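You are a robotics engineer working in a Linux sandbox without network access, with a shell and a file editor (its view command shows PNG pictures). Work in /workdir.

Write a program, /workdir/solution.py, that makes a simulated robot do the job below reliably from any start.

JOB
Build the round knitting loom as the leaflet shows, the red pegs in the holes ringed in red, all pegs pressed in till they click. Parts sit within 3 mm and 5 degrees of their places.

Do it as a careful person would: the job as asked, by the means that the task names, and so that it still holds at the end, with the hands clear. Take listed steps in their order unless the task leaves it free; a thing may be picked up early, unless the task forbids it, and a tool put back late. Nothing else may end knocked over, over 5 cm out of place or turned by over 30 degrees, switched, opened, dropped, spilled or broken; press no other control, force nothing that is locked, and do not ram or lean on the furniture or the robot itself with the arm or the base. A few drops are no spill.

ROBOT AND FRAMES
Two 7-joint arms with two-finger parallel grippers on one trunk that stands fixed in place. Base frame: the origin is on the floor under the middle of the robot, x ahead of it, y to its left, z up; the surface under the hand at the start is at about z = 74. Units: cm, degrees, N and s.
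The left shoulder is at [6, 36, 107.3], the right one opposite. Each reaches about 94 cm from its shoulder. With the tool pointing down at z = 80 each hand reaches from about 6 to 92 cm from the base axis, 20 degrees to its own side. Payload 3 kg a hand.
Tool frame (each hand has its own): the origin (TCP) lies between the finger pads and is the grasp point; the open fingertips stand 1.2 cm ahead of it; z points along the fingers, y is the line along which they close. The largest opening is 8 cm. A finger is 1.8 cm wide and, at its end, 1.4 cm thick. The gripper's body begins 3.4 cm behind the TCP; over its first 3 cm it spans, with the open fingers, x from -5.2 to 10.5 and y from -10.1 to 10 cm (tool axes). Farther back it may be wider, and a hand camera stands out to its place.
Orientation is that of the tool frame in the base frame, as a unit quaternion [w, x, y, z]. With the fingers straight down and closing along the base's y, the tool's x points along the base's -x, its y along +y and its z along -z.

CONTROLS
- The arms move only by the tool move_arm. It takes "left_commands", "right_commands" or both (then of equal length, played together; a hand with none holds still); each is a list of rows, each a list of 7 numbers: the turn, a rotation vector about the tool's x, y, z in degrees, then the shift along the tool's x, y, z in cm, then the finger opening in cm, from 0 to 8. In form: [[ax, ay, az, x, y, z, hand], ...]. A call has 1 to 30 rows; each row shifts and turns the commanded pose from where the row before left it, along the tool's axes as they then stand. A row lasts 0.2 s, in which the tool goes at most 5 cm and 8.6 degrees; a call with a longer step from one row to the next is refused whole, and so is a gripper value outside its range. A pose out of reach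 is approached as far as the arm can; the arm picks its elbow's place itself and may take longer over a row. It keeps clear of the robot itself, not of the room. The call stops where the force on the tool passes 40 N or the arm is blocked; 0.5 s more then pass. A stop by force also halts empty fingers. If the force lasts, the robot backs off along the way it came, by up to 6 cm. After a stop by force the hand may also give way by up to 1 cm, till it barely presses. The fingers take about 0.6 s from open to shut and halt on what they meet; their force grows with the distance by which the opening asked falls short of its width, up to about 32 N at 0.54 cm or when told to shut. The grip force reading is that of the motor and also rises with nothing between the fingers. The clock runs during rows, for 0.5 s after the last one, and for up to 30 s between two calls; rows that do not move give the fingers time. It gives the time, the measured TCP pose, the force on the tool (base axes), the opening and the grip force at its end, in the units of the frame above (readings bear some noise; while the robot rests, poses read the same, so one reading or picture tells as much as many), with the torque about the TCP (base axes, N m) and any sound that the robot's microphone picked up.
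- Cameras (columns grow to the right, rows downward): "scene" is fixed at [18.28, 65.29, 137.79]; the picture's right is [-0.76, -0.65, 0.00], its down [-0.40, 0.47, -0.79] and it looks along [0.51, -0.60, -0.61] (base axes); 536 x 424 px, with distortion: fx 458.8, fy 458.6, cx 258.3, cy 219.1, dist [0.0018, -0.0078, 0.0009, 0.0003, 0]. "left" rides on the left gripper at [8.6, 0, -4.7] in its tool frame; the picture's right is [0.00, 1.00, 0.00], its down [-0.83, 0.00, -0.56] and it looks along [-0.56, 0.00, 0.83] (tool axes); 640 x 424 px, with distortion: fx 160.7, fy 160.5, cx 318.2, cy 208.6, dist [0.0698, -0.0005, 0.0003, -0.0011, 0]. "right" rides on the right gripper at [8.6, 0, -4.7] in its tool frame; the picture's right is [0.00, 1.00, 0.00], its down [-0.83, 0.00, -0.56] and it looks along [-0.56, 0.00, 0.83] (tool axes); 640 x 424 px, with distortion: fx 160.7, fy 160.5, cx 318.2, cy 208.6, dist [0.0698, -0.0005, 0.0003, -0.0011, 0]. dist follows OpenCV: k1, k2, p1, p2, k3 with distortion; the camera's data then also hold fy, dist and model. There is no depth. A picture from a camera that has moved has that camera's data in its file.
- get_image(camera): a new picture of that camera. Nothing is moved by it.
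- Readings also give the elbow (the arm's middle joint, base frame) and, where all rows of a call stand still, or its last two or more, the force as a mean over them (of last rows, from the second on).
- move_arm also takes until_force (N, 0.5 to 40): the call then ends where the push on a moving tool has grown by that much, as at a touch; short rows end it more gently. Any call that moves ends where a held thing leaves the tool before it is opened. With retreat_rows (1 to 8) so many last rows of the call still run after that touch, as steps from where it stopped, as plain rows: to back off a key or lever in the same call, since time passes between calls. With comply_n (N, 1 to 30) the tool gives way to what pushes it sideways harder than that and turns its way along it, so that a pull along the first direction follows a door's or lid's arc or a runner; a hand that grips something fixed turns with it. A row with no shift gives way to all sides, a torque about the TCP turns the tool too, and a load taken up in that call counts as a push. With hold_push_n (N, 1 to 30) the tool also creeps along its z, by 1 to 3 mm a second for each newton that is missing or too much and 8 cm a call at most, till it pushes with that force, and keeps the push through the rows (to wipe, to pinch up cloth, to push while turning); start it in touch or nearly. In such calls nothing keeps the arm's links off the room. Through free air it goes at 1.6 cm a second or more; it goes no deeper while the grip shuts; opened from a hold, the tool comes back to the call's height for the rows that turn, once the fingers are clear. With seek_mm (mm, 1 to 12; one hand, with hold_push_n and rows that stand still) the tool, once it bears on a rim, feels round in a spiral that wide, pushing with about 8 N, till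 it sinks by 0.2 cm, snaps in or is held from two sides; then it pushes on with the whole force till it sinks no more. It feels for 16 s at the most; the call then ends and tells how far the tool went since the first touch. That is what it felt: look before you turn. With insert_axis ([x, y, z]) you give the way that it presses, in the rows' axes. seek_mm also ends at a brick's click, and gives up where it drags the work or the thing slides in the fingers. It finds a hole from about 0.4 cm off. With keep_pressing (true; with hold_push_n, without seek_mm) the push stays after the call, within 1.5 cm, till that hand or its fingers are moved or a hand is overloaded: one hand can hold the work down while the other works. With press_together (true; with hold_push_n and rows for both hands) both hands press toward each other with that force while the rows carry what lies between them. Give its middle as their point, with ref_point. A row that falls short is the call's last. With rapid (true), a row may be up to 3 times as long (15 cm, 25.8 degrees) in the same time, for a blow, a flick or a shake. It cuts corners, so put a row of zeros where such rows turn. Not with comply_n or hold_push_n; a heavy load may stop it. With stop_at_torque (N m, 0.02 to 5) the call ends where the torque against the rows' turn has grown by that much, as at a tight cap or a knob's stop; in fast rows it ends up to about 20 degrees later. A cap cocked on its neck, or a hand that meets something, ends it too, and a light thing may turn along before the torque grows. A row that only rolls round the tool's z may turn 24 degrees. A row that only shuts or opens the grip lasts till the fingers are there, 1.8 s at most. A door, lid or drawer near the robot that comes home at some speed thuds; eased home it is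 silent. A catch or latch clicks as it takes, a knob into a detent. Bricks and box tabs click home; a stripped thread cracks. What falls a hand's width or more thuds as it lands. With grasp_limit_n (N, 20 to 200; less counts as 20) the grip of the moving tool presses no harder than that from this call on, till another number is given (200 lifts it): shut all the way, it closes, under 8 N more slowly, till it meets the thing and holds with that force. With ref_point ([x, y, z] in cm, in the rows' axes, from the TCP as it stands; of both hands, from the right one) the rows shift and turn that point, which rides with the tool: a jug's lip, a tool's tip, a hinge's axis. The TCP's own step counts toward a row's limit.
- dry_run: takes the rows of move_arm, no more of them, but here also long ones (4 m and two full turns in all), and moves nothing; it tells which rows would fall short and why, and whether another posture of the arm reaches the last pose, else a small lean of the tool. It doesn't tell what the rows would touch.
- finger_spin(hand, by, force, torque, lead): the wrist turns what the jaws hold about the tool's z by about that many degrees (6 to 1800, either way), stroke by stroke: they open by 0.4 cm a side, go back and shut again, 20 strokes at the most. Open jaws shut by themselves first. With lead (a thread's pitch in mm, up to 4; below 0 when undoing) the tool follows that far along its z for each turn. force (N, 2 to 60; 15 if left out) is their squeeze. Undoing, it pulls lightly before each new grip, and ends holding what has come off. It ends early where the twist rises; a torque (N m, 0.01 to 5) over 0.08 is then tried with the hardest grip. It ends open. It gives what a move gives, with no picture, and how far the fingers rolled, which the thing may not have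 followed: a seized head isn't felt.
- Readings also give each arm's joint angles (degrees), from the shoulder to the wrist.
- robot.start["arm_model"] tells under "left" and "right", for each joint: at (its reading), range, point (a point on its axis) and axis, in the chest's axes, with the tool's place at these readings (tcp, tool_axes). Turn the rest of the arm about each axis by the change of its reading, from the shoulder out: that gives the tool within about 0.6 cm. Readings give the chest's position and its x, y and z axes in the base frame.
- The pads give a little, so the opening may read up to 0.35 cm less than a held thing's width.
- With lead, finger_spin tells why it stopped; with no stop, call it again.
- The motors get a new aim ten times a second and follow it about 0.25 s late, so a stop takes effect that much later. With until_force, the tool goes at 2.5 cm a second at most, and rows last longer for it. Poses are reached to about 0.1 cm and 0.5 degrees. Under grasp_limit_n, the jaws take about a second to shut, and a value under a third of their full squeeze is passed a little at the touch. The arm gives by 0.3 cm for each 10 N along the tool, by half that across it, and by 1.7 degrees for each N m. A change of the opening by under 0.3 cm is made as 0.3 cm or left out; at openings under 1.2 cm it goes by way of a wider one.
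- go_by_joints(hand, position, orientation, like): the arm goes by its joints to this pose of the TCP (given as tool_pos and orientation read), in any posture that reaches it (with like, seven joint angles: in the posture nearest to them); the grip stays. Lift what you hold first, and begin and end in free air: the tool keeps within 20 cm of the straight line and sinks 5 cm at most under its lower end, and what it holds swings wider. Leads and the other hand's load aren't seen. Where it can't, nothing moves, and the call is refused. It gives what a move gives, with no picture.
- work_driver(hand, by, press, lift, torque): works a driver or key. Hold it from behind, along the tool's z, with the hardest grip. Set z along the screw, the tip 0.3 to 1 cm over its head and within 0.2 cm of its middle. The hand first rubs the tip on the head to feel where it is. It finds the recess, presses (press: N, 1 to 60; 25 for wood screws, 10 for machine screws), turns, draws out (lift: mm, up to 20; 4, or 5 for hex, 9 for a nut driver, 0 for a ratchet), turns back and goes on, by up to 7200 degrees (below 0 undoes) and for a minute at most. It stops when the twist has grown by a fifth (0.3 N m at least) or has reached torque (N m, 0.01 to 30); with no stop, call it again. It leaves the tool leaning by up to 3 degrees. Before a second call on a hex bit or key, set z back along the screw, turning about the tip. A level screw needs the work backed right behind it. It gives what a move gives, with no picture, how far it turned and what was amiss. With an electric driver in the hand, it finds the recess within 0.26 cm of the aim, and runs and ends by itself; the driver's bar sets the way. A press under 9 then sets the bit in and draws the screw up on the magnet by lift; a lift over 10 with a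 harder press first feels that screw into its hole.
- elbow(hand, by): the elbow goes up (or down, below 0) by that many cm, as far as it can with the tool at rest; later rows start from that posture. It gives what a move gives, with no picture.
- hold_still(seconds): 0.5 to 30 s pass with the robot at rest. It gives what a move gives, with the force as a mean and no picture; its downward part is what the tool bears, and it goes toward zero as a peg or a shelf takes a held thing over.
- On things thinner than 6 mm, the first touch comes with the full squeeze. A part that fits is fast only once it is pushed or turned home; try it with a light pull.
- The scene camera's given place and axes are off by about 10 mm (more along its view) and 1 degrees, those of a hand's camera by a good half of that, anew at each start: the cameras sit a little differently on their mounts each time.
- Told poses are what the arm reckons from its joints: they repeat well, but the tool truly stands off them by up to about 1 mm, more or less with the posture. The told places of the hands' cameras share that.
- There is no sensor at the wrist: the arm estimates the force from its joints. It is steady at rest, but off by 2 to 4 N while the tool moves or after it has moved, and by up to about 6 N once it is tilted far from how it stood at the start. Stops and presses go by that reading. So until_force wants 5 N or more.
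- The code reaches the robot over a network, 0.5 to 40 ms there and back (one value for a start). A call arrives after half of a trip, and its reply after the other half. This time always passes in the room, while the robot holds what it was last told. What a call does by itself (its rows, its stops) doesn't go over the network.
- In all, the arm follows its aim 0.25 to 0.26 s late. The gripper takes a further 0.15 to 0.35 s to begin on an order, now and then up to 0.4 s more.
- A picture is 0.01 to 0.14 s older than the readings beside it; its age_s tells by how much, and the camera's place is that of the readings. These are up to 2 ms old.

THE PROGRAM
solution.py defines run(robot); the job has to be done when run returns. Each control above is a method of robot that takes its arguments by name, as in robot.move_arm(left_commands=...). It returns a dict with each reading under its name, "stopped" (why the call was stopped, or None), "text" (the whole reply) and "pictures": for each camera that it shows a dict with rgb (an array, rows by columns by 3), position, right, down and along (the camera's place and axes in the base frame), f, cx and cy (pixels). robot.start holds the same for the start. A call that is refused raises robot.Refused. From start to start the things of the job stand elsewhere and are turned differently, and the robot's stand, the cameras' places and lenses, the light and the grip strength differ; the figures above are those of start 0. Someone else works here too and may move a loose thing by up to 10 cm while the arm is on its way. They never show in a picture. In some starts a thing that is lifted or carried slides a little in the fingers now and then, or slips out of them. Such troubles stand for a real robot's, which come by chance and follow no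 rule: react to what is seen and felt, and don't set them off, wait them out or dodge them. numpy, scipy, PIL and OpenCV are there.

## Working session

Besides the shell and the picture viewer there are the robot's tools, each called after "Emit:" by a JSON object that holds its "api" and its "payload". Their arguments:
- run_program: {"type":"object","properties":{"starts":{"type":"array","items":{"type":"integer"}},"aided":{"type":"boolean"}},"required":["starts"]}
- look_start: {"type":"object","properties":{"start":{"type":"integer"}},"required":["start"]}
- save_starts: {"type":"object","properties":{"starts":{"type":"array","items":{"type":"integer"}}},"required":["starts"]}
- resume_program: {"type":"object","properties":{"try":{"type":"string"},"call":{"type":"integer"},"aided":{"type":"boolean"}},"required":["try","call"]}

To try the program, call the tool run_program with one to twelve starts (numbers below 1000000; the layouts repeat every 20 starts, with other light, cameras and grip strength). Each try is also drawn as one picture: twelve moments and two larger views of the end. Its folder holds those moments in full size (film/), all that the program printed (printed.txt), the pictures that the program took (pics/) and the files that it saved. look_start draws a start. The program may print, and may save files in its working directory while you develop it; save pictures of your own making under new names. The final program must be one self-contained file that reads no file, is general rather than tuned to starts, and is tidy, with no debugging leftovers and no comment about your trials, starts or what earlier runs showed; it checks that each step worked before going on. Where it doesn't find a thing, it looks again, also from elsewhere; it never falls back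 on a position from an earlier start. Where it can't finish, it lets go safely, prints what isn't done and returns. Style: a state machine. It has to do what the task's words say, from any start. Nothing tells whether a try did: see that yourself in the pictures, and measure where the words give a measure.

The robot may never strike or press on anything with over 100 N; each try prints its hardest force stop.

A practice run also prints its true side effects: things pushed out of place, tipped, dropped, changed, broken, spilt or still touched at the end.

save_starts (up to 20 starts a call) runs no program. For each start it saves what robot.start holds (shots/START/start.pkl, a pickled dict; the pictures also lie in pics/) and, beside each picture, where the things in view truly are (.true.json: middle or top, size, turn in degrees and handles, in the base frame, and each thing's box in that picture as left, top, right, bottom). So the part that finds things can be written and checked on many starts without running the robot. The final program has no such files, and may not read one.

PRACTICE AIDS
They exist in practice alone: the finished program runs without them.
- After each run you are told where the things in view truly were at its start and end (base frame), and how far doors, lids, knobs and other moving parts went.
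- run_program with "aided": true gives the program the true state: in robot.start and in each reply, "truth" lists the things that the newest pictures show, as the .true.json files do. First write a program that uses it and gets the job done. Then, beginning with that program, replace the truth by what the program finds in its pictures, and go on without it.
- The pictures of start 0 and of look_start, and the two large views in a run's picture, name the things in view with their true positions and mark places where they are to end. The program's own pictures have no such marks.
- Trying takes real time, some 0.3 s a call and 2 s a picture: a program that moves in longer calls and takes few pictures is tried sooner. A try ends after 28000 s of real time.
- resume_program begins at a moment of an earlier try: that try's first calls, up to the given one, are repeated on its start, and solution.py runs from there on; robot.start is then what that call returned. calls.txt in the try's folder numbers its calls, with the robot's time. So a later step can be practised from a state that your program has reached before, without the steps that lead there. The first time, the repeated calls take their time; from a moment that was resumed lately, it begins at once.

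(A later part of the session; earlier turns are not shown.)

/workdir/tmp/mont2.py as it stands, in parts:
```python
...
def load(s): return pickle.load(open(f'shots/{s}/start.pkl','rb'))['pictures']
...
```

View /workdir/tmp/ml.png

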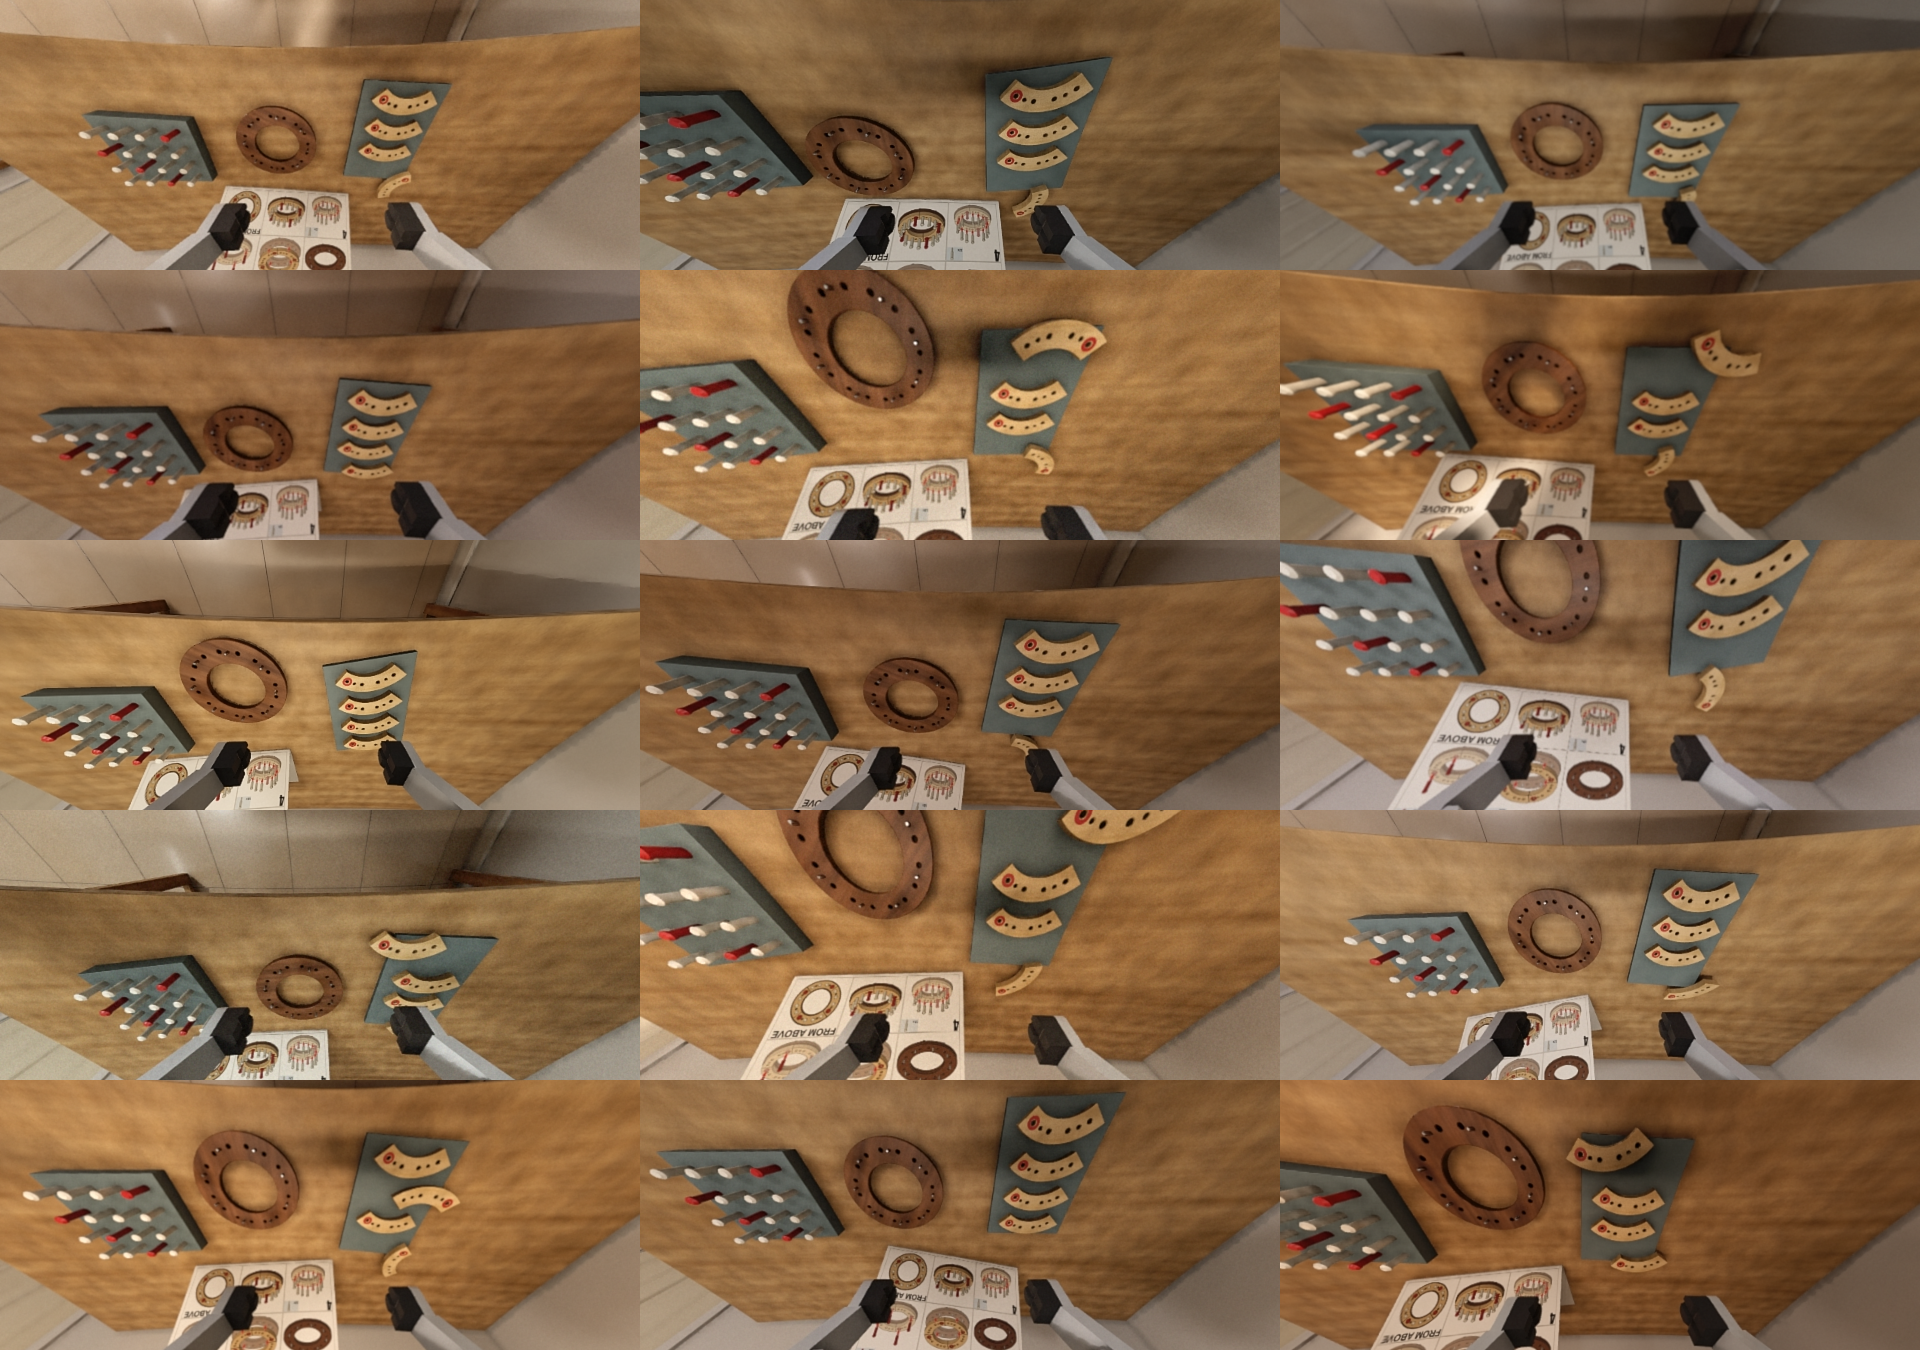

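Emit:
{"api": "run_program", "payload": {"starts": [0], "aided": true}}

```text
start 0: the program ran to its end; ended at 34 s after 37 calls; force stops 0; side effects: loom peg is still touched; picture: runs/002_start0/film.png
truly, at the start (base frame, cm): loom base ring middle [66.0, 5.8, 75.4], turned -121.0 degrees; quarter rim middle [54.2, 36.6, 76.0], turned -95.0 degrees; quarter rim middle [61.2, 36.0, 76.0], turned -95.0 degrees; quarter rim middle [68.2, 35.5, 76.0], turned -95.0 degrees; quarter rim middle [82.0, 41.1, 75.7], turned 153.0 degrees; loom peg middle [60.9, -16.8, 77.9], turned -93.0 degrees; loom peg middle [65.7, -17.1, 77.9], turned -93.0 degrees; loom peg middle [70.5, -17.4, 77.9], turned -93.0 degrees; loom peg middle [75.3, -17.7, 77.9], turned -93.0 degrees; loom peg middle [75.0, -22.5, 77.9], turned -93.0 degrees; loom peg middle [60.6, -21.6, 77.9], turned -93.0 degrees; loom peg middle [65.4, -21.9, 77.9], turned -93.0 degrees; loom peg middle [70.2, -22.2, 77.9], turned -93.0 degrees; loom peg middle [69.9, -27.0, 77.9], turned -93.0 degrees; loom peg middle [74.7, -27.3, 77.9], turned -93.0 degrees; loom peg middle [60.3, -26.4, 77.9], turned -93.0 degrees
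truly, at the end (base frame, cm): loom base ring middle [66.0, 5.8, 75.4], turned -121.0 degrees; quarter rim middle [54.2, 36.6, 76.0], turned -95.0 degrees; quarter rim middle [61.2, 36.0, 76.0], turned -95.0 degrees; quarter rim middle [68.2, 35.5, 76.0], turned -95.0 degrees; quarter rim middle [82.0, 41.1, 75.7], turned 153.0 degrees; loom peg middle [56.0, 7.9, 89.4], turned -90.0 degrees; loom peg middle [65.7, -17.1, 77.9], turned -93.0 degrees; loom peg middle [70.5, -17.4, 77.9], turned -93.0 degrees; loom peg middle [75.3, -17.7, 77.9], turned -93.0 degrees; loom peg middle [75.0, -22.5, 77.9], turned -93.0 degrees; loom peg middle [60.6, -21.6, 77.9], turned -93.0 degrees; loom peg middle [65.4, -21.9, 77.9], turned -93.0 degrees; loom peg middle [70.2, -22.2, 77.9], turned -93.0 degrees; loom peg middle [69.9, -27.0, 77.9], turned -93.0 degrees; loom peg middle [74.7, -27.3, 77.9], turned -93.0 degrees; loom peg middle [60.3, -26.4, 77.9], turned -93.0 degrees
.75, 92.0]
left_orientation: [0.172, -0.002, 0.985, 0.001]
left_ft_force: [-2.3, -1.5, 0.6]
left_torque: [0.11, -0.03, -0.12]
left_finger_gap: 8.0
left_grasp_force: 0.0
left_joint angles: [23.3, 25.6, 3.9, 112.1, -24.0, 26.6, 46.9]
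left_elbow: [25.11, 27.1, 132.19]
right_tool_pos: [50.43, -30.94, 103.46]
right_orientation: [0.001, 0.0, 1.0, 0.001]
right_ft_force: [-0.1, -0.8, 0.0]
right_torque: [0.07, -0.11, 0.05]
right_finger_gap: 8.0
right_grasp_force: 0.1
right_joint angles: [1.6, -14.7, 4.7, 140.6, 1.6, 54.1, 5.2]
right_elbow: [5.89, -35.29, 140.0]
left joints allow a turn about the tool's z of: [280.0, -120.0]
chest position: [-0.02, 0.01, 107.3]
chest axes: [[1.0, 0.0, 0.0003], [0.0, 1.0, -0.0001], [-0.0003, 0.0001, 1.0]]
left t 3.1 to [70.   5.8 86. ] err [ 0.   -0.01  0.12] [ 0.23 -0.23 -0.57] F [-0.6, -1.7, 2.2] gap 8.0 0.0 None []
left t 4.0 to [70.   5.8 81. ] err [ 0.01 -0.07 -0.01] [-0.11  0.11  0.11] F [-2.5, -1.3, -0.2] gap 8.0 0.0 None []
left t 6.6 to [66  9 83] err [-0.06  0.06 -0.12] [-0.1  -0.24  0.18] F [-0.8, -0.7, -1.2] gap 8.0 0.1 None []
left t 11.3 to [66  2 83] err [0.08 0.04 0.01] [ 0.13  0.34 -0.34] F [0.5, 0.0, 0.0] gap 8.0 0.0 None []
left t 14.7 to [70.   5.8 86. ] err [-0.35  0.1  -0.02] [-0.32 -0.68  0.56] F [1.1, -0.2, -1.3] gap 8.0 0.0 None []
left t 16.3 to [72.   5.8 98. ] err [ 0.4  -0.05 -0.08] [ 0.34  0.8  -0.34] F [-0.2, -0.5, -0.2] gap 8.0 0.1 None []
left t 18.4 to [66 36 90] err [-0.12 -0.09 -0.05] [-0.46 -0.46  0.23] F [-0.5, -2.7, 0.0] gap 8.0 0.1 None []
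left t 19.5 to [60 36 81] err [0.01 0.01 0.06] [ 0.46  0.23 -0.23] F [-0.7, -0.7, 1.1] gap 8.0 0.1 None []
left t 22.4 to [61 38 80] err [-0.04 -0.05 -0.04] [-0.32  0.    0.16] F [0.0, -0.9, 0.1] gap 8.0 0.2 None []
left t 25.4 to [ 55  36 100] err [ 0.01  0.09 -0.05] [ 0.34  0.11 -0.34] F [-0.1, -0.4, -2.0] gap 8.0 0.0 None []
right t 27.1 to [ 70 -24  92] err [ 0.01 -0.01  0.09] [0.   0.11 0.  ] F [0.3, -0.3, 0.3] gap 8.0 0.0 None []
right t 28.4 to [ 60.9 -16.8  86. ] err [-0.02  0.02 -0.05] [-0.24 -0.34 -0.09] F [1.4, -1.6, -1.4] gap 3.55 0.0 None []
right t 29.5 to [ 60.9 -16.8  80.3] err [0.04 0.05 0.01] [ 0.23  0.11 -0.09] F [1.0, -0.6, 0.3] gap 3.55 0.1 None []
right grip 30.6 1.5 31.9 [0.9, 0.1, -0.4] [60.86, -16.81, 80.32]
right t 32.1 to [ 60.9 -16.8  90. ] err [0.02 0.02 0.02] [ 0.23  0.11 -0.09] F [0.0, -1.2, -0.8] gap 1.5 31.9 None []
right t 34.0 to [56  8 92] err [-0.14 -0.07 -0.19] [-0.23 -0.34  0.11] F [1.7, -1.2, -0.6] gap 1.5 32.2 None []
```

```bash
cd /workdir; ls runs/002_start0 runs/002_start0/pics; head -c 2500 runs/002_start0/printed.txt; cat runs/002_start0/calls.txt | head -20; cat > tmp/v.py <<'E'
import pickle, numpy as np, cv2, sys
L=pickle.load(open(sys.argv[1]+'/log.pkl','rb'))
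idx=[int(a) for a in sys.argv[2].split(',')]
sc=float(sys.argv[3]) if len(sys.argv)>3 else 1.4
ims=[]
for i in idx:
    im=L[i]['pic']['rgb'][:,:,::-1]
    im=np.pad(im,((0,0),(0,640-im.shape[1]),(0,0)))
    im=cv2.resize(im,None,fx=sc,fy=sc,interpolation=cv2.INTER_CUBIC)
    cv2.putText(im,f"{i} {L[i]['tag']}",(5,20),0,0.7,(0,255,0),2)
    ims.append(im)
nc=2 if sc>1 else 3
if len(ims)==1: nc=1
while len(ims)%nc: ims.append(ims[0]*0)
cv2.imwrite('tmp/v.png',np.vstack([np.hstack(ims[k:k+nc]) for k in range(0,len(ims),nc)]))
E
python3 tmp/v.py runs/002_start0 1,2,3,4,6,7
```

```text
runs/002_start0:
calls.txt
film
film.png
log.pkl
pics
printed.txt
solution.py

runs/002_start0/pics:
000_left.json
000_left.png
000_right.json
000_right.png
000_scene.json
000_scene.png
001_left.json
001_left.png
003_left.json
003_left.png
005_left.json
005_left.png
007_left.json
007_left.png
010_left.json
010_left.png
012_left.json
012_left.png
015_left.json
015_left.png
017_left.json
017_left.png
019_left.json
019_left.png
021_left.json
021_left.png
024_left.json
024_left.png
027_right.json
027_right.png
030_right.json
030_right.png
032_right.json
032_right.png
034_right.json
034_right.png
036_right.json
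036_right.png
037_scene.json
037_scene.png
039_right.json
039_right.png
040_scene.json
040_scene.png
041_left.json
041_left.png
<class 'list'> [{'name': 'loom base ring', 'centre': [66.0, 5.8, 75.4], 'size': [21.6, 21.6, 2.9], 'yaw': -121.0, 'tilt': 0, 'foot_top_z': [74.0, 76.9]}, {'name': 'quarter rim', 'centre': [54.2, 36.6, 76.0], 'size': [14.6, 5.7, 1.6], 'yaw': -95.0, 'tilt': 0, 'foot_top_z': [75.2, 76.8]}]
dict_keys(['stopped', 'text', 'taken', 'truth', 'pictures']) taken
left t 2.0 to [66.   5.8 92. ] err [ 0.03 -0.05  0.  ] [0.07 0.19 0.25] F [-2.3, -1.5, 0.6] gap 8.0 0.0 None []
dict_keys(['stopped', 'text', 't', 'left_tool_pos', 'left_orientation', 'left_ft_force', 'left_torque', 'left_finger_gap', 'left_grasp_force', 'left_joint angles', 'left_elbow', 'right_tool_pos', 'right_orientation', 'right_ft_force', 'right_torque', 'right_finger_gap', 'right_grasp_force', 'right_joint angles', 'right_elbow', "left joints allow a turn about the tool's z of", 'chest position', 'chest axes', 'truth', 'pictures']) t: 2.0
left_tool_pos: [66.03, 5.75, 92.0]
left_orientation: [0.172, -0.002, 0.985, 0.001]
left_ft_force: [-2.3, -1.5, 0.6]
left_torque: [0.11, -0.03, -0.12]
left_finger_gap: 8.0
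left_grasp_force: 0.0
left_joint angles: [23.3, 25.6, 3.9, 112.1, -24.0, 26.6, 46.9]
left_elbow: [25.11, 27.1, 132.19]
right_tool_pos: [50.43, -30.94, 103.46]
right_orientation: [0.001, 0.0, 1.0, 0.001]
right_ft_force: [-0.1, -0.8, 0.0]
right_torque: [0.07, -0.11, 0.05]
right_finger_gap: 8.0
right_grasp_force: 0.1
right_joint angles: [1.6, -14.7, 4.7, 140.6, 1.6, 54.1, 5.2]
right_elbow: [5.89, -35.29, 140.0]
left joints allow a turn about the tool's z of: [280.0, -120.0]
chest position: [-0.02, 0.01, 107.3]
chest axes: [[1.0, 0.0, 0.0003], [0.0, 1.0, -0.0001], [-0.0003, 0.0001, 1.0]]
left t 3.1 to [70.   5.8 86. ] err [ 0.   -0.01  0.12] [ 0.23 -0.23 -0.57] F [-0.6, -1.7, 2.2] gap 8.0 0.0 None []
left t 4.0 to [70.   5.8 81. ] err [ 0.01 -0.07 -0.01] [-0.11  0.11  0.11] F [-2.5, -1.3, -0.2] gap 8.0 0.0 None []
left t 6.6 to [66  9 83] err [-0.06  0.06 -0.12] [-0.1  -0.24  0.18] F [-0.8, -0.7, -1.2] gap 8.0 0.1 None []
left t 11.3 to [66  2 83] err [0.08 0.04 0.01] [ 0.13  0.34 -0.34] F [0.5, 0.0, 0.0] gap 8.0 0.0 None []
left t 14.7 to [70.   5.8 86. ] err [-0.35  0.1  -0.02] [-0.32 -0.68  0.56] F [1.1, -0.2, -1.3] gap 8.0 0.0 None []
left t 16.3 to [72.   5.8 98. ] err [ 0.4  -0.05 -0.08] [ 0.34  0.8  -0.34] F [-0.2, -0.5, -0.2] gap 8.0 0.1 None []
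left t 18.4 to [66 36 90] err [-0.12 -0.09 -0.05] [-0.46 -0.46  0.23] F [-0.5, -2.7, 0.0] gap 8.0 0.1 None []
left t 19.5 to [60 36 81] err [0.01 0.01 01 0.0 s get_image
2 2.0 s move_arm
3 2.0 s get_image
4 3.1 s move_arm
5 3.1 s get_image
6 4.0 s move_arm
7 4.0 s get_image
8 6.6 s move_arm
9 6.6 s get_image
10 11.3 s move_arm
11 11.3 s get_image
12 14.7 s move_arm
13 14.7 s get_image
14 16.3 s move_arm
15 16.3 s get_image
16 18.4 s move_arm
17 18.4 s get_image
18 19.5 s move_arm
19 19.5 s get_image
20 22.4 s move_arm
```

View /workdir/tmp/v.png

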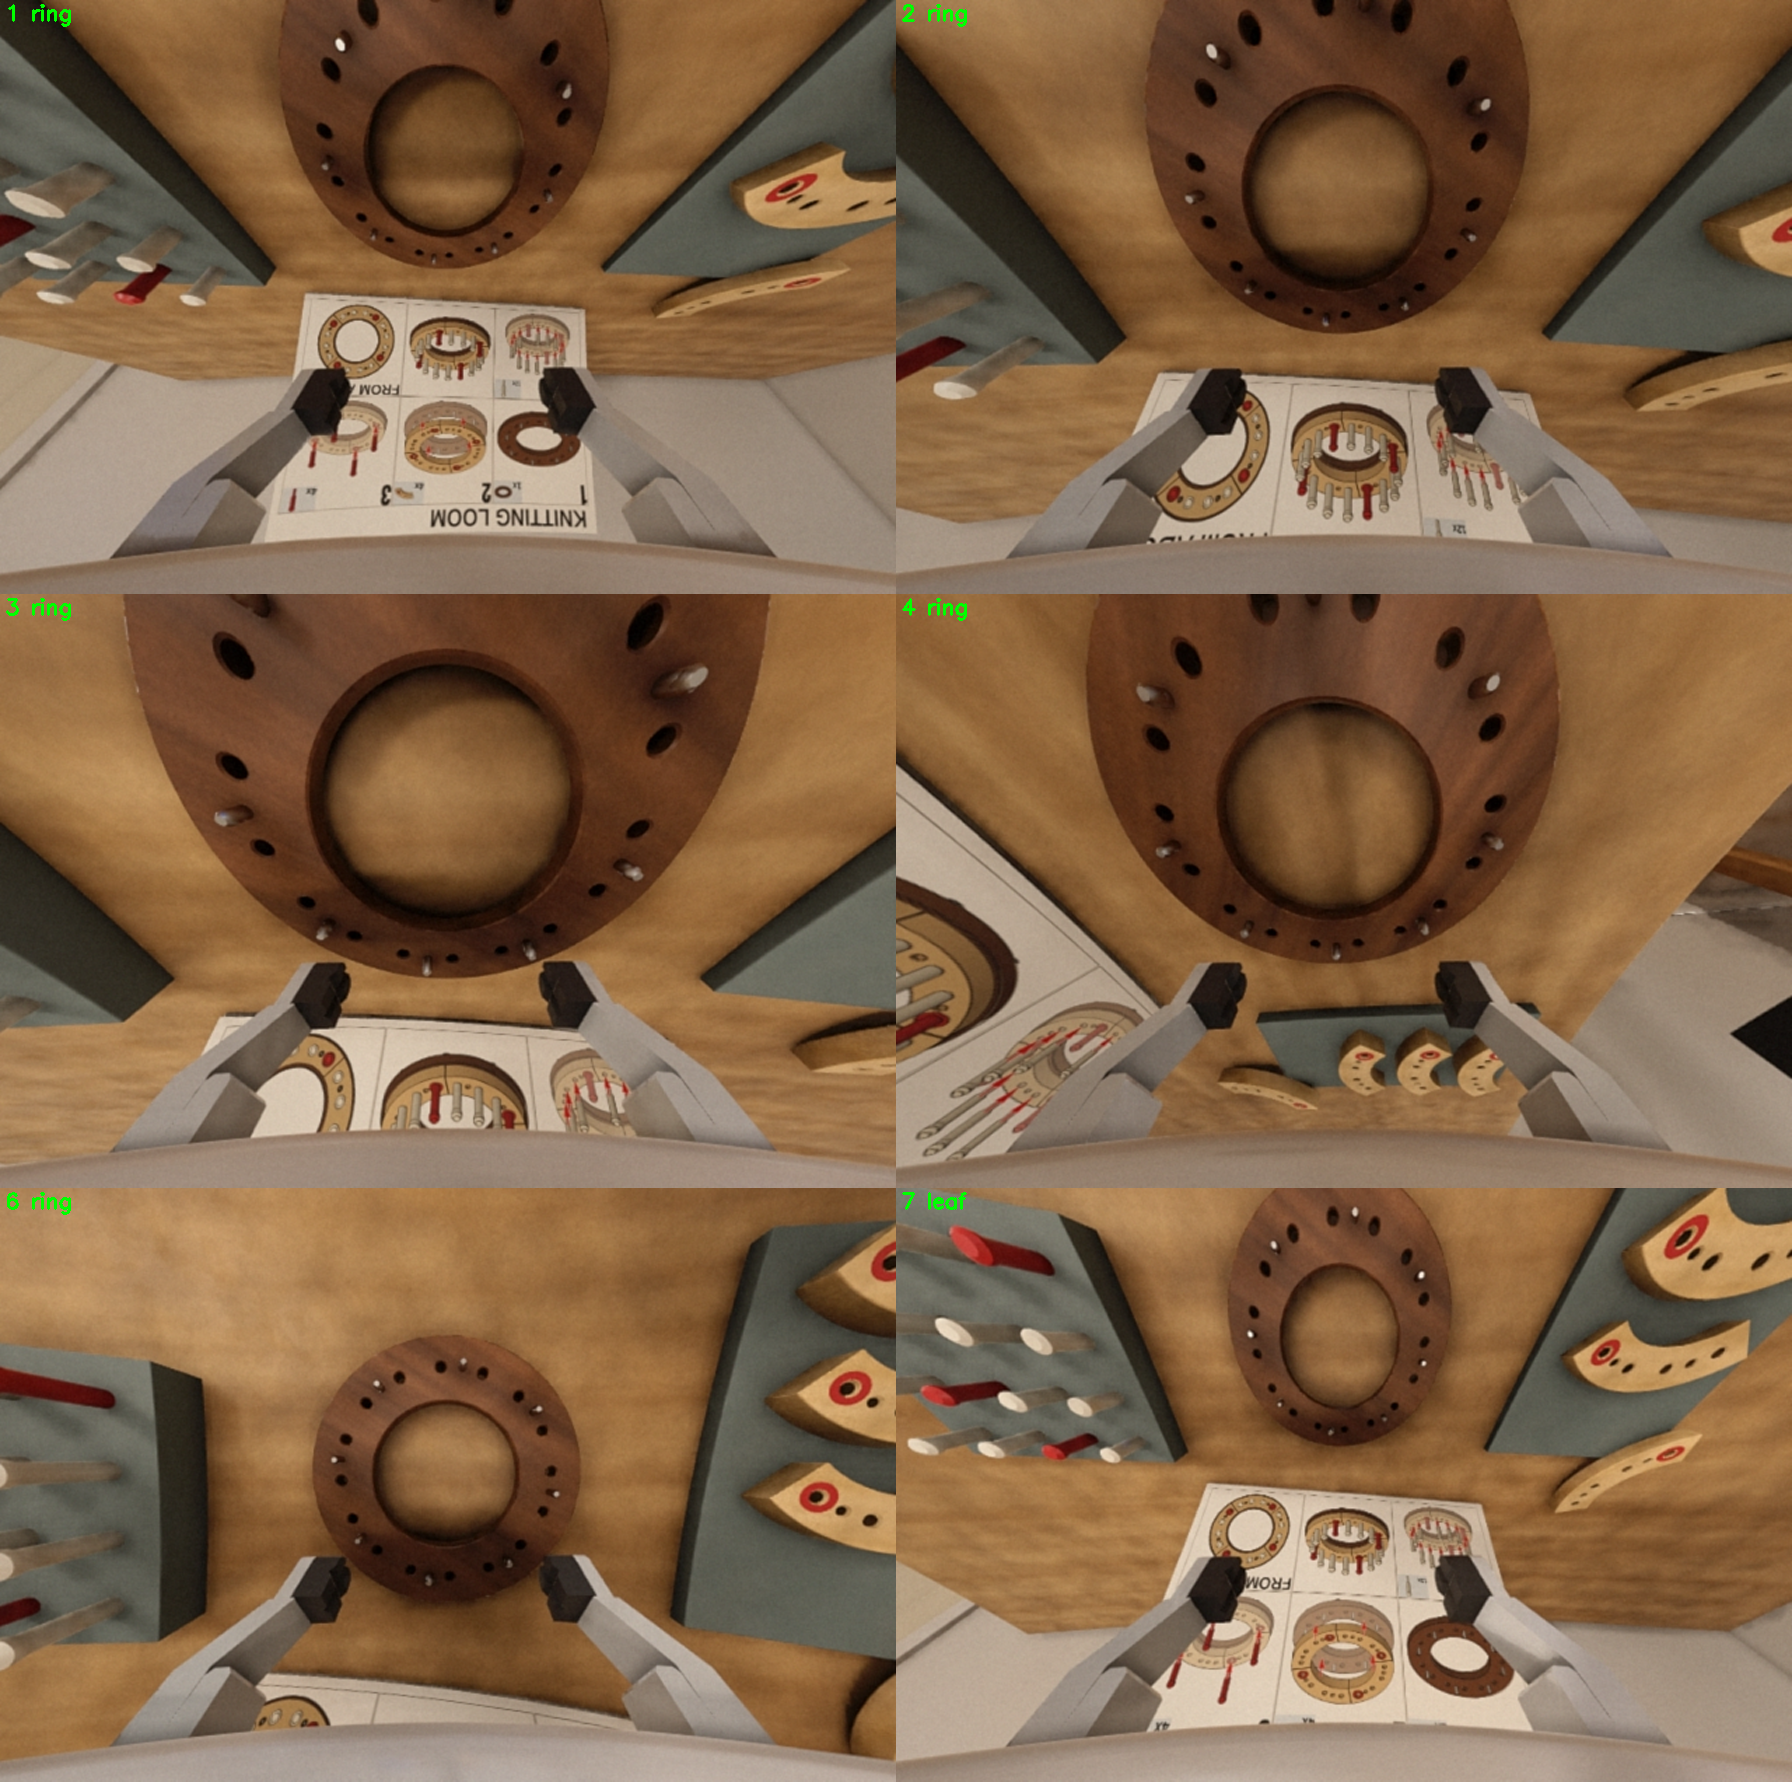

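```bash
cd /workdir; python3 tmp/v.py runs/002_start0 8,9,10,11,13,15
```

```text
(no output)
```

View /workdir/tmp/v.png

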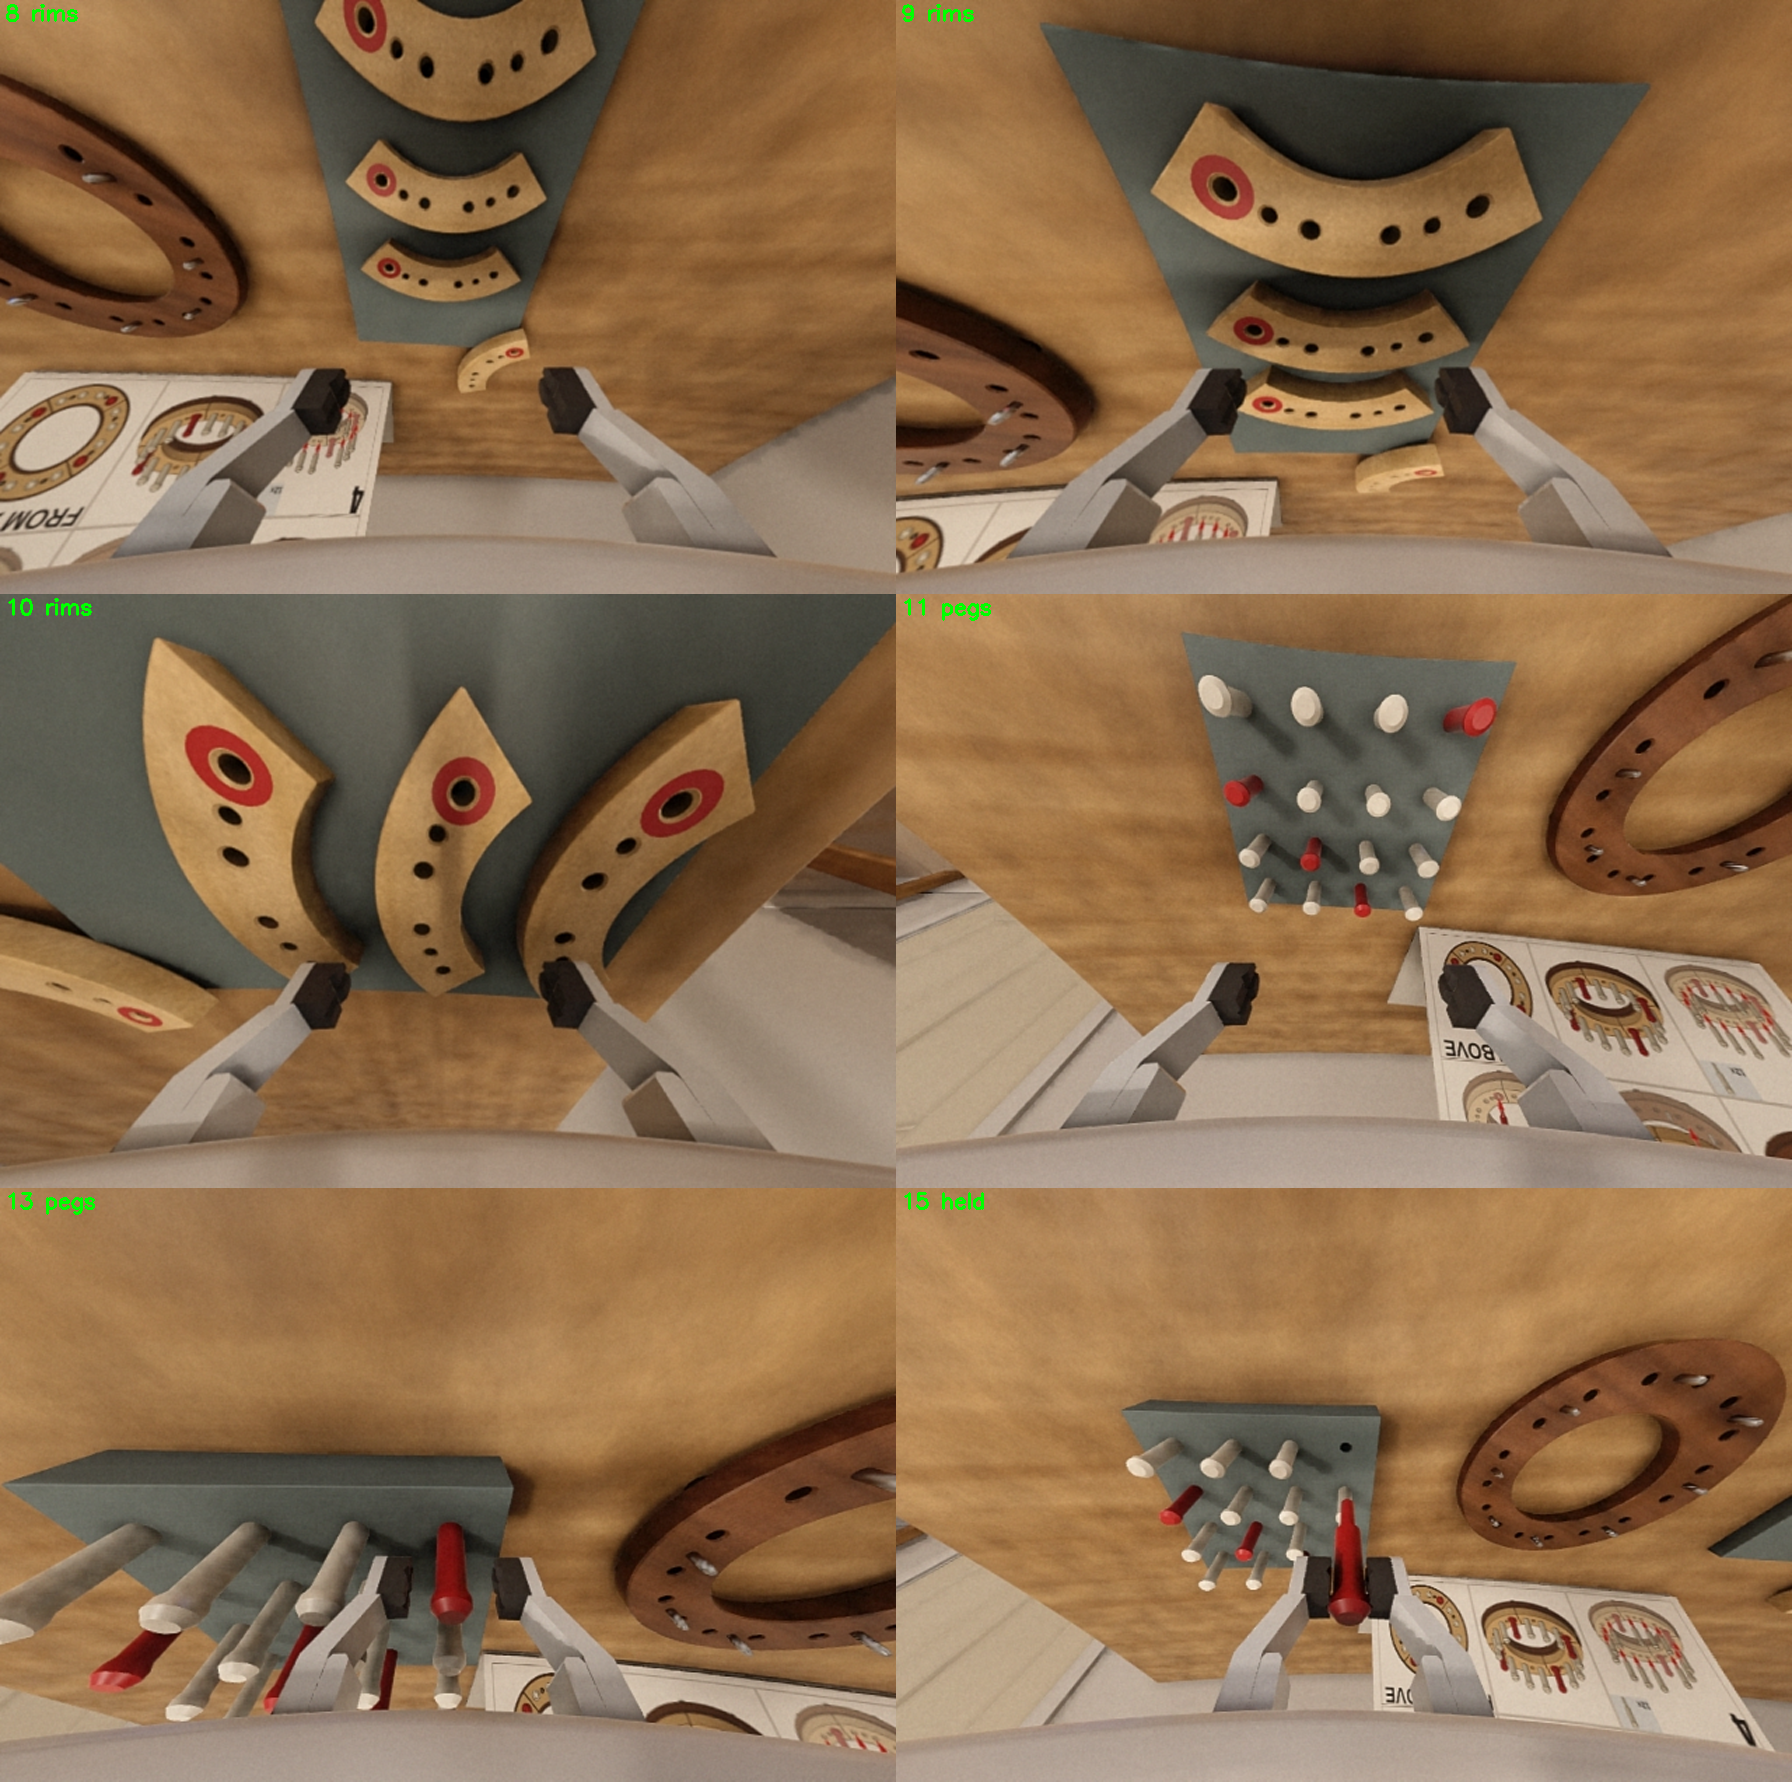

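View /workdir/runs/002_start0/film.png

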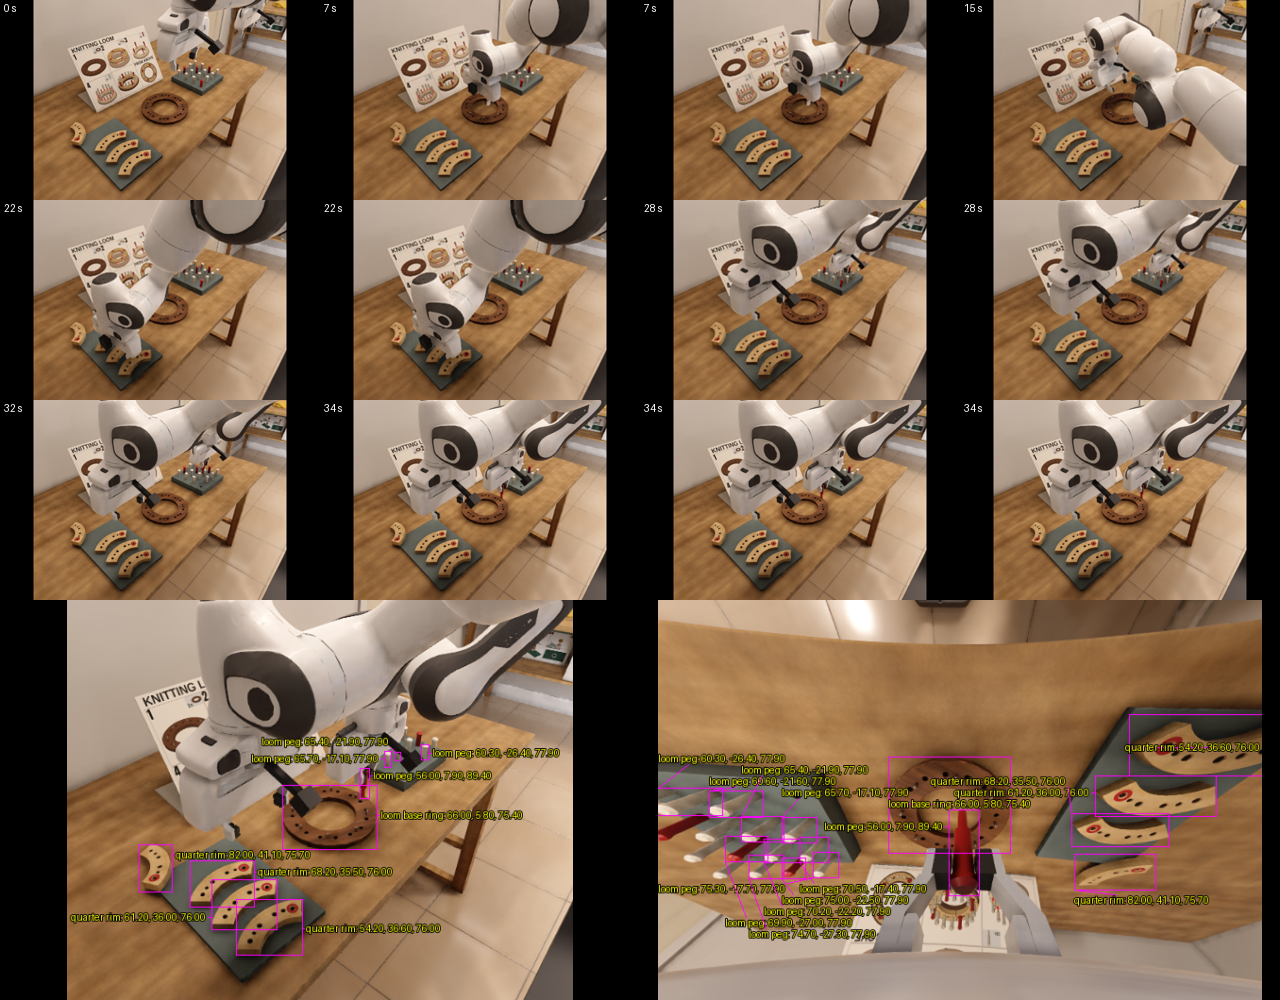

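```bash
cd /workdir; cat > tmp/mounts.py <<'E'
import pickle, numpy as np
from scipy.spatial.transform import Rotation as Rot
np.set_printoptions(precision=3,suppress=True,linewidth=200)
def quat_R(q): return Rot.from_quat([q[1], q[2], q[3], q[0]]).as_matrix()
for s in range(20):
    d=pickle.load(open(f'shots/{s}/start.pkl','rb'))
    o=[]
    for h in ('left','right'):
        p=d['pictures'][h]; R=quat_R(d[h+'_orientation']); t=np.array(d[h+'_tool_pos'])
        o.append((R.T@(p['position']-t),R.T@p['along'],p['cx'],p['cy']))
    print(s,*o[0],'|',*o[1], d['pictures']['scene']['f'],d['pictures']['scene']['rgb'].shape)
L=pickle.load(open('runs/002_start0/log.pkl','rb'))
for e in L:
    h=e['cam']
    if h=='scene':continue
    p=e['pic']; d=e['last'];R=quat_R(d[h+'_orientation']); t=np.array(d[h+'_tool_pos'])
    print(h,R.T@(p['position']-t),R.T@p['along'],R.T@p['right'],p['age_s'], p['position'],p['along'])
E
python3 tmp/mounts.py; cat runs/002_start0/pics/003_left.json
```

```text
0 [ 8.54  0.04 -4.68] [-0.562  0.002  0.827] 318.2 208.6 | [ 8.561 -0.121 -4.667] [-0.562  0.002  0.827] 318.2 208.6 458.8 (424, 536, 3)
1 [ 8.53   0.067 -4.65 ] [-0.562 -0.     0.827] 318.2 208.6 | [ 8.649 -0.14  -4.633] [-0.564  0.001  0.826] 318.2 208.6 491.8 (424, 536, 3)
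2 [ 8.6   0.04 -4.65] [-0.562  0.     0.827] 318.2 208.6 | [ 8.47 -0.05 -4.64] [-0.561  0.     0.828] 318.2 208.6 428.2 (424, 536, 3)
3 [ 8.621  0.063 -4.677] [-0.561 -0.001  0.828] 318.2 208.6 | [ 8.43 -0.05 -4.59] [-0.561 -0.001  0.828] 318.2 208.6 579.7 (424, 536, 3)
4 [ 8.58 -0.03 -4.69] [-0.561 -0.001  0.828] 318.2 208.6 | [ 8.631  0.083 -4.677] [-0.561 -0.001  0.828] 318.2 208.6 579.7 (424, 536, 3)
5 [ 8.55  0.04 -4.7 ] [-0.561  0.001  0.828] 318.2 208.6 | [ 8.559 -0.12  -4.643] [-0.562  0.001  0.827] 318.2 208.6 579.7 (424, 536, 3)
6 [ 8.5   0.01 -4.68] [-0.562  0.     0.827] 318.2 208.6 | [ 8.66  -0.073 -4.66 ] [-0.562 -0.001  0.827] 318.2 208.6 439.0 (424, 536, 3)
7 [ 8.54   0.057 -4.68 ] [-0.563  0.002  0.827] 318.2 208.6 | [ 8.55 -0.17 -4.63] [-0.563  0.002  0.827] 318.2 208.6 579.7 (424, 536, 3)
8 [ 8.79 -0.04 -4.59] [-0.563  0.002  0.827] 318.2 208.6 | [ 8.479  0.111 -4.613] [-0.563  0.002  0.826] 318.2 208.6 479.0 (424, 536, 3)
9 [ 8.62 -0.01 -4.66] [-0.562 -0.001  0.827] 318.2 208.6 | [ 8.43  0.04 -4.63] [-0.562 -0.001  0.827] 318.2 208.6 579.7 (424, 536, 3)
10 [ 8.57  -0.083 -4.66 ] [-0.562  0.     0.827] 318.2 208.6 | [ 8.7    0.137 -4.59 ] [-0.562  0.     0.827] 318.2 208.6 443.1 (424, 536, 3)
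11 [ 8.54 -0.02 -4.66] [-0.561  0.     0.827] 318.2 208.6 | [ 8.71  -0.023 -4.63 ] [-0.562 -0.     0.828] 318.2 208.6 406.0 (424, 536, 3)
12 [ 8.55  0.02 -4.68] [-0.562 -0.001  0.827] 318.2 208.6 | [ 8.61 -0.12 -4.69] [-0.563 -0.001  0.826] 318.2 208.6 439.4 (424, 536, 3)
13 [ 8.56 -0.06 -4.69] [-0.562  0.001  0.827] 318.2 208.6 | [ 8.73  0.03 -4.59] [-0.562  0.002  0.827] 318.2 208.6 563.0 (424, 536, 3)
14 [ 8.55  0.07 -4.64] [-0.562 -0.     0.827] 318.2 208.6 | [ 8.5   -0.153 -4.61 ] [-0.562  0.001  0.828] 318.2 208.6 445.2 (424, 536, 3)
15 [ 8.62   0.049 -4.68 ] [-0.561 -0.001  0.828] 318.2 208.6 | [ 8.4   0.03 -4.61] [-0.561  0.001  0.828] 318.2 208.6 448.1 (424, 536, 3)
16 [ 8.56  -0.072 -4.673] [-0.563  0.     0.827] 318.2 208.6 | [ 8.71   0.067 -4.62 ] [-0.563 -0.001  0.827] 318.2 208.6 488.3 (424, 536, 3)
17 [ 8.539 -0.033 -4.663] [-0.562 -0.001  0.827] 318.2 208.6 | [ 8.69 -0.02 -4.66] [-0.561  0.001  0.828] 318.2 208.6 579.7 (424, 536, 3)
18 [ 8.59   0.048 -4.69 ] [-0.563  0.     0.827] 318.2 208.6 | [ 8.52 -0.11 -4.64] [-0.562  0.001  0.827] 318.2 208.6 487.1 (424, 536, 3)
19 [ 8.669 -0.02  -4.663] [-0.564 -0.001  0.826] 318.2 208.6 | [ 8.499  0.148 -4.593] [-0.563 -0.     0.826] 318.2 208.6 486.2 (424, 536, 3)
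left [ 8.53  0.04 -4.68] [-0.562  0.002  0.827] [ 0.001  1.    -0.002] 0.041 [ 41.46  17.34 113.23] [ 0.562  0.002 -0.827]
left [ 8.542  0.063 -4.671] [-0.562  0.002  0.827] [ 0.     1.    -0.002] 0.031 [56.41  5.77 93.5 ] [ 0.809  0.006 -0.588]
left [ 8.522  0.033 -4.684] [-0.562  0.002  0.827] [ 0.002  1.    -0.001] 0.043 [61.46  5.89 90.77] [ 0.566 -0.001 -0.825]
left [ 8.539  0.058 -4.633] [-0.563  0.001  0.827] [-0.     1.    -0.001] 0.042 [61.48  5.78 85.64] [ 0.561  0.    -0.828]
left [ 8.506 -0.04  -4.691] [-0.563  0.001  0.827] [ 0.001  1.    -0.001] 0.023 [64.51  0.68 87.58] [ 0.098  0.553 -0.827]
left [ 8.62   0.019 -4.662] [-0.562  0.001  0.827] [ 0.001  1.    -0.001] 0.018 [64.68 10.53 87.7 ] [ 0.091 -0.552 -0.829]
left [ 8.531  0.063 -4.694] [-0.563  0.001  0.826] [ 0.001  1.    -0.001] 0.037 [64.51  5.96 94.25] [ 0.086 -0.004 -0.996]
left [ 8.536  0.047 -4.651] [-0.563  0.002  0.827] [ 0.002  1.    -0.001] 0.02 [ 63.93   5.82 102.69] [ 0.551  0.004 -0.834]
left [ 8.542  0.057 -4.699] [-0.562  0.002  0.827] [ 0.     1.    -0.003] 0.034 [57.3  35.97 94.58] [ 0.568 -0.002 -0.823]
left [ 8.559  0.053 -4.675] [-0.563  0.002  0.826] [ 0.     1.    -0.002] 0.022 [51.47 36.06 85.77] [ 0.56   0.006 -0.828]
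left [ 8.527 -0.046 -4.662] [-0.562 -0.     0.827] [0.001 1.    0.001] 0.048 [61.03 29.45 84.67] [-0.001  0.558 -0.83 ]
right [ 8.589 -0.12  -4.663] [-0.562  0.002  0.827] [ 0.001  1.    -0.001] 0.032 [ 61.43 -24.13  96.77] [ 0.561  0.002 -0.828]
right [ 8.57  -0.092 -4.632] [-0.563  0.001  0.827] [-0.     1.    -0.001] 0.021 [ 52.29 -16.39  90.53] [ 0.567 -0.033 -0.823]
right [ 8.576 -0.104 -4.632] [-0.563  0.001  0.826] [ 0.     1.    -0.001] 0.033 [ 52.38 -16.41  84.96] [ 0.561 -0.026 -0.827]
right [ 8.605 -0.116 -4.632] [-0.563  0.001  0.826] [ 0.     1.    -0.001] 0.045 [ 52.27 -16.48  84.97] [ 0.561 -0.026 -0.827]
right [ 8.555 -0.113 -4.642] [-0.563  0.001  0.826] [ 0.001  1.    -0.001] 0.034 [ 52.38 -16.45  94.68] [ 0.561 -0.026 -0.828]
right [ 8.572 -0.101 -4.651] [-0.562  0.002  0.827] [ 0.001  1.    -0.002] 0.034 [47.26  7.83 96.41] [ 0.567  0.    -0.824]
left [ 8.54   0.061 -4.693] [-0.563  0.001  0.826] [ 0.001  1.    -0.001] 0.021 [ 46.47  36.05 104.72] [ 0.561  0.005 -0.828]
{"position": [56.41, 5.77, 93.5], "right": [-0.005, 1.0, 0.003], "down": [0.588, 0.0005, 0.8088], "along": [0.8088, 0.0058, -0.588], "f": 160.7, "cx": 318.2, "cy": 208.6, "fy": 160.5, "dist": [0.0698, -0.0005, 0.0003, -0.0011, 0], "model": "radial", "age_s": 0.031}
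```

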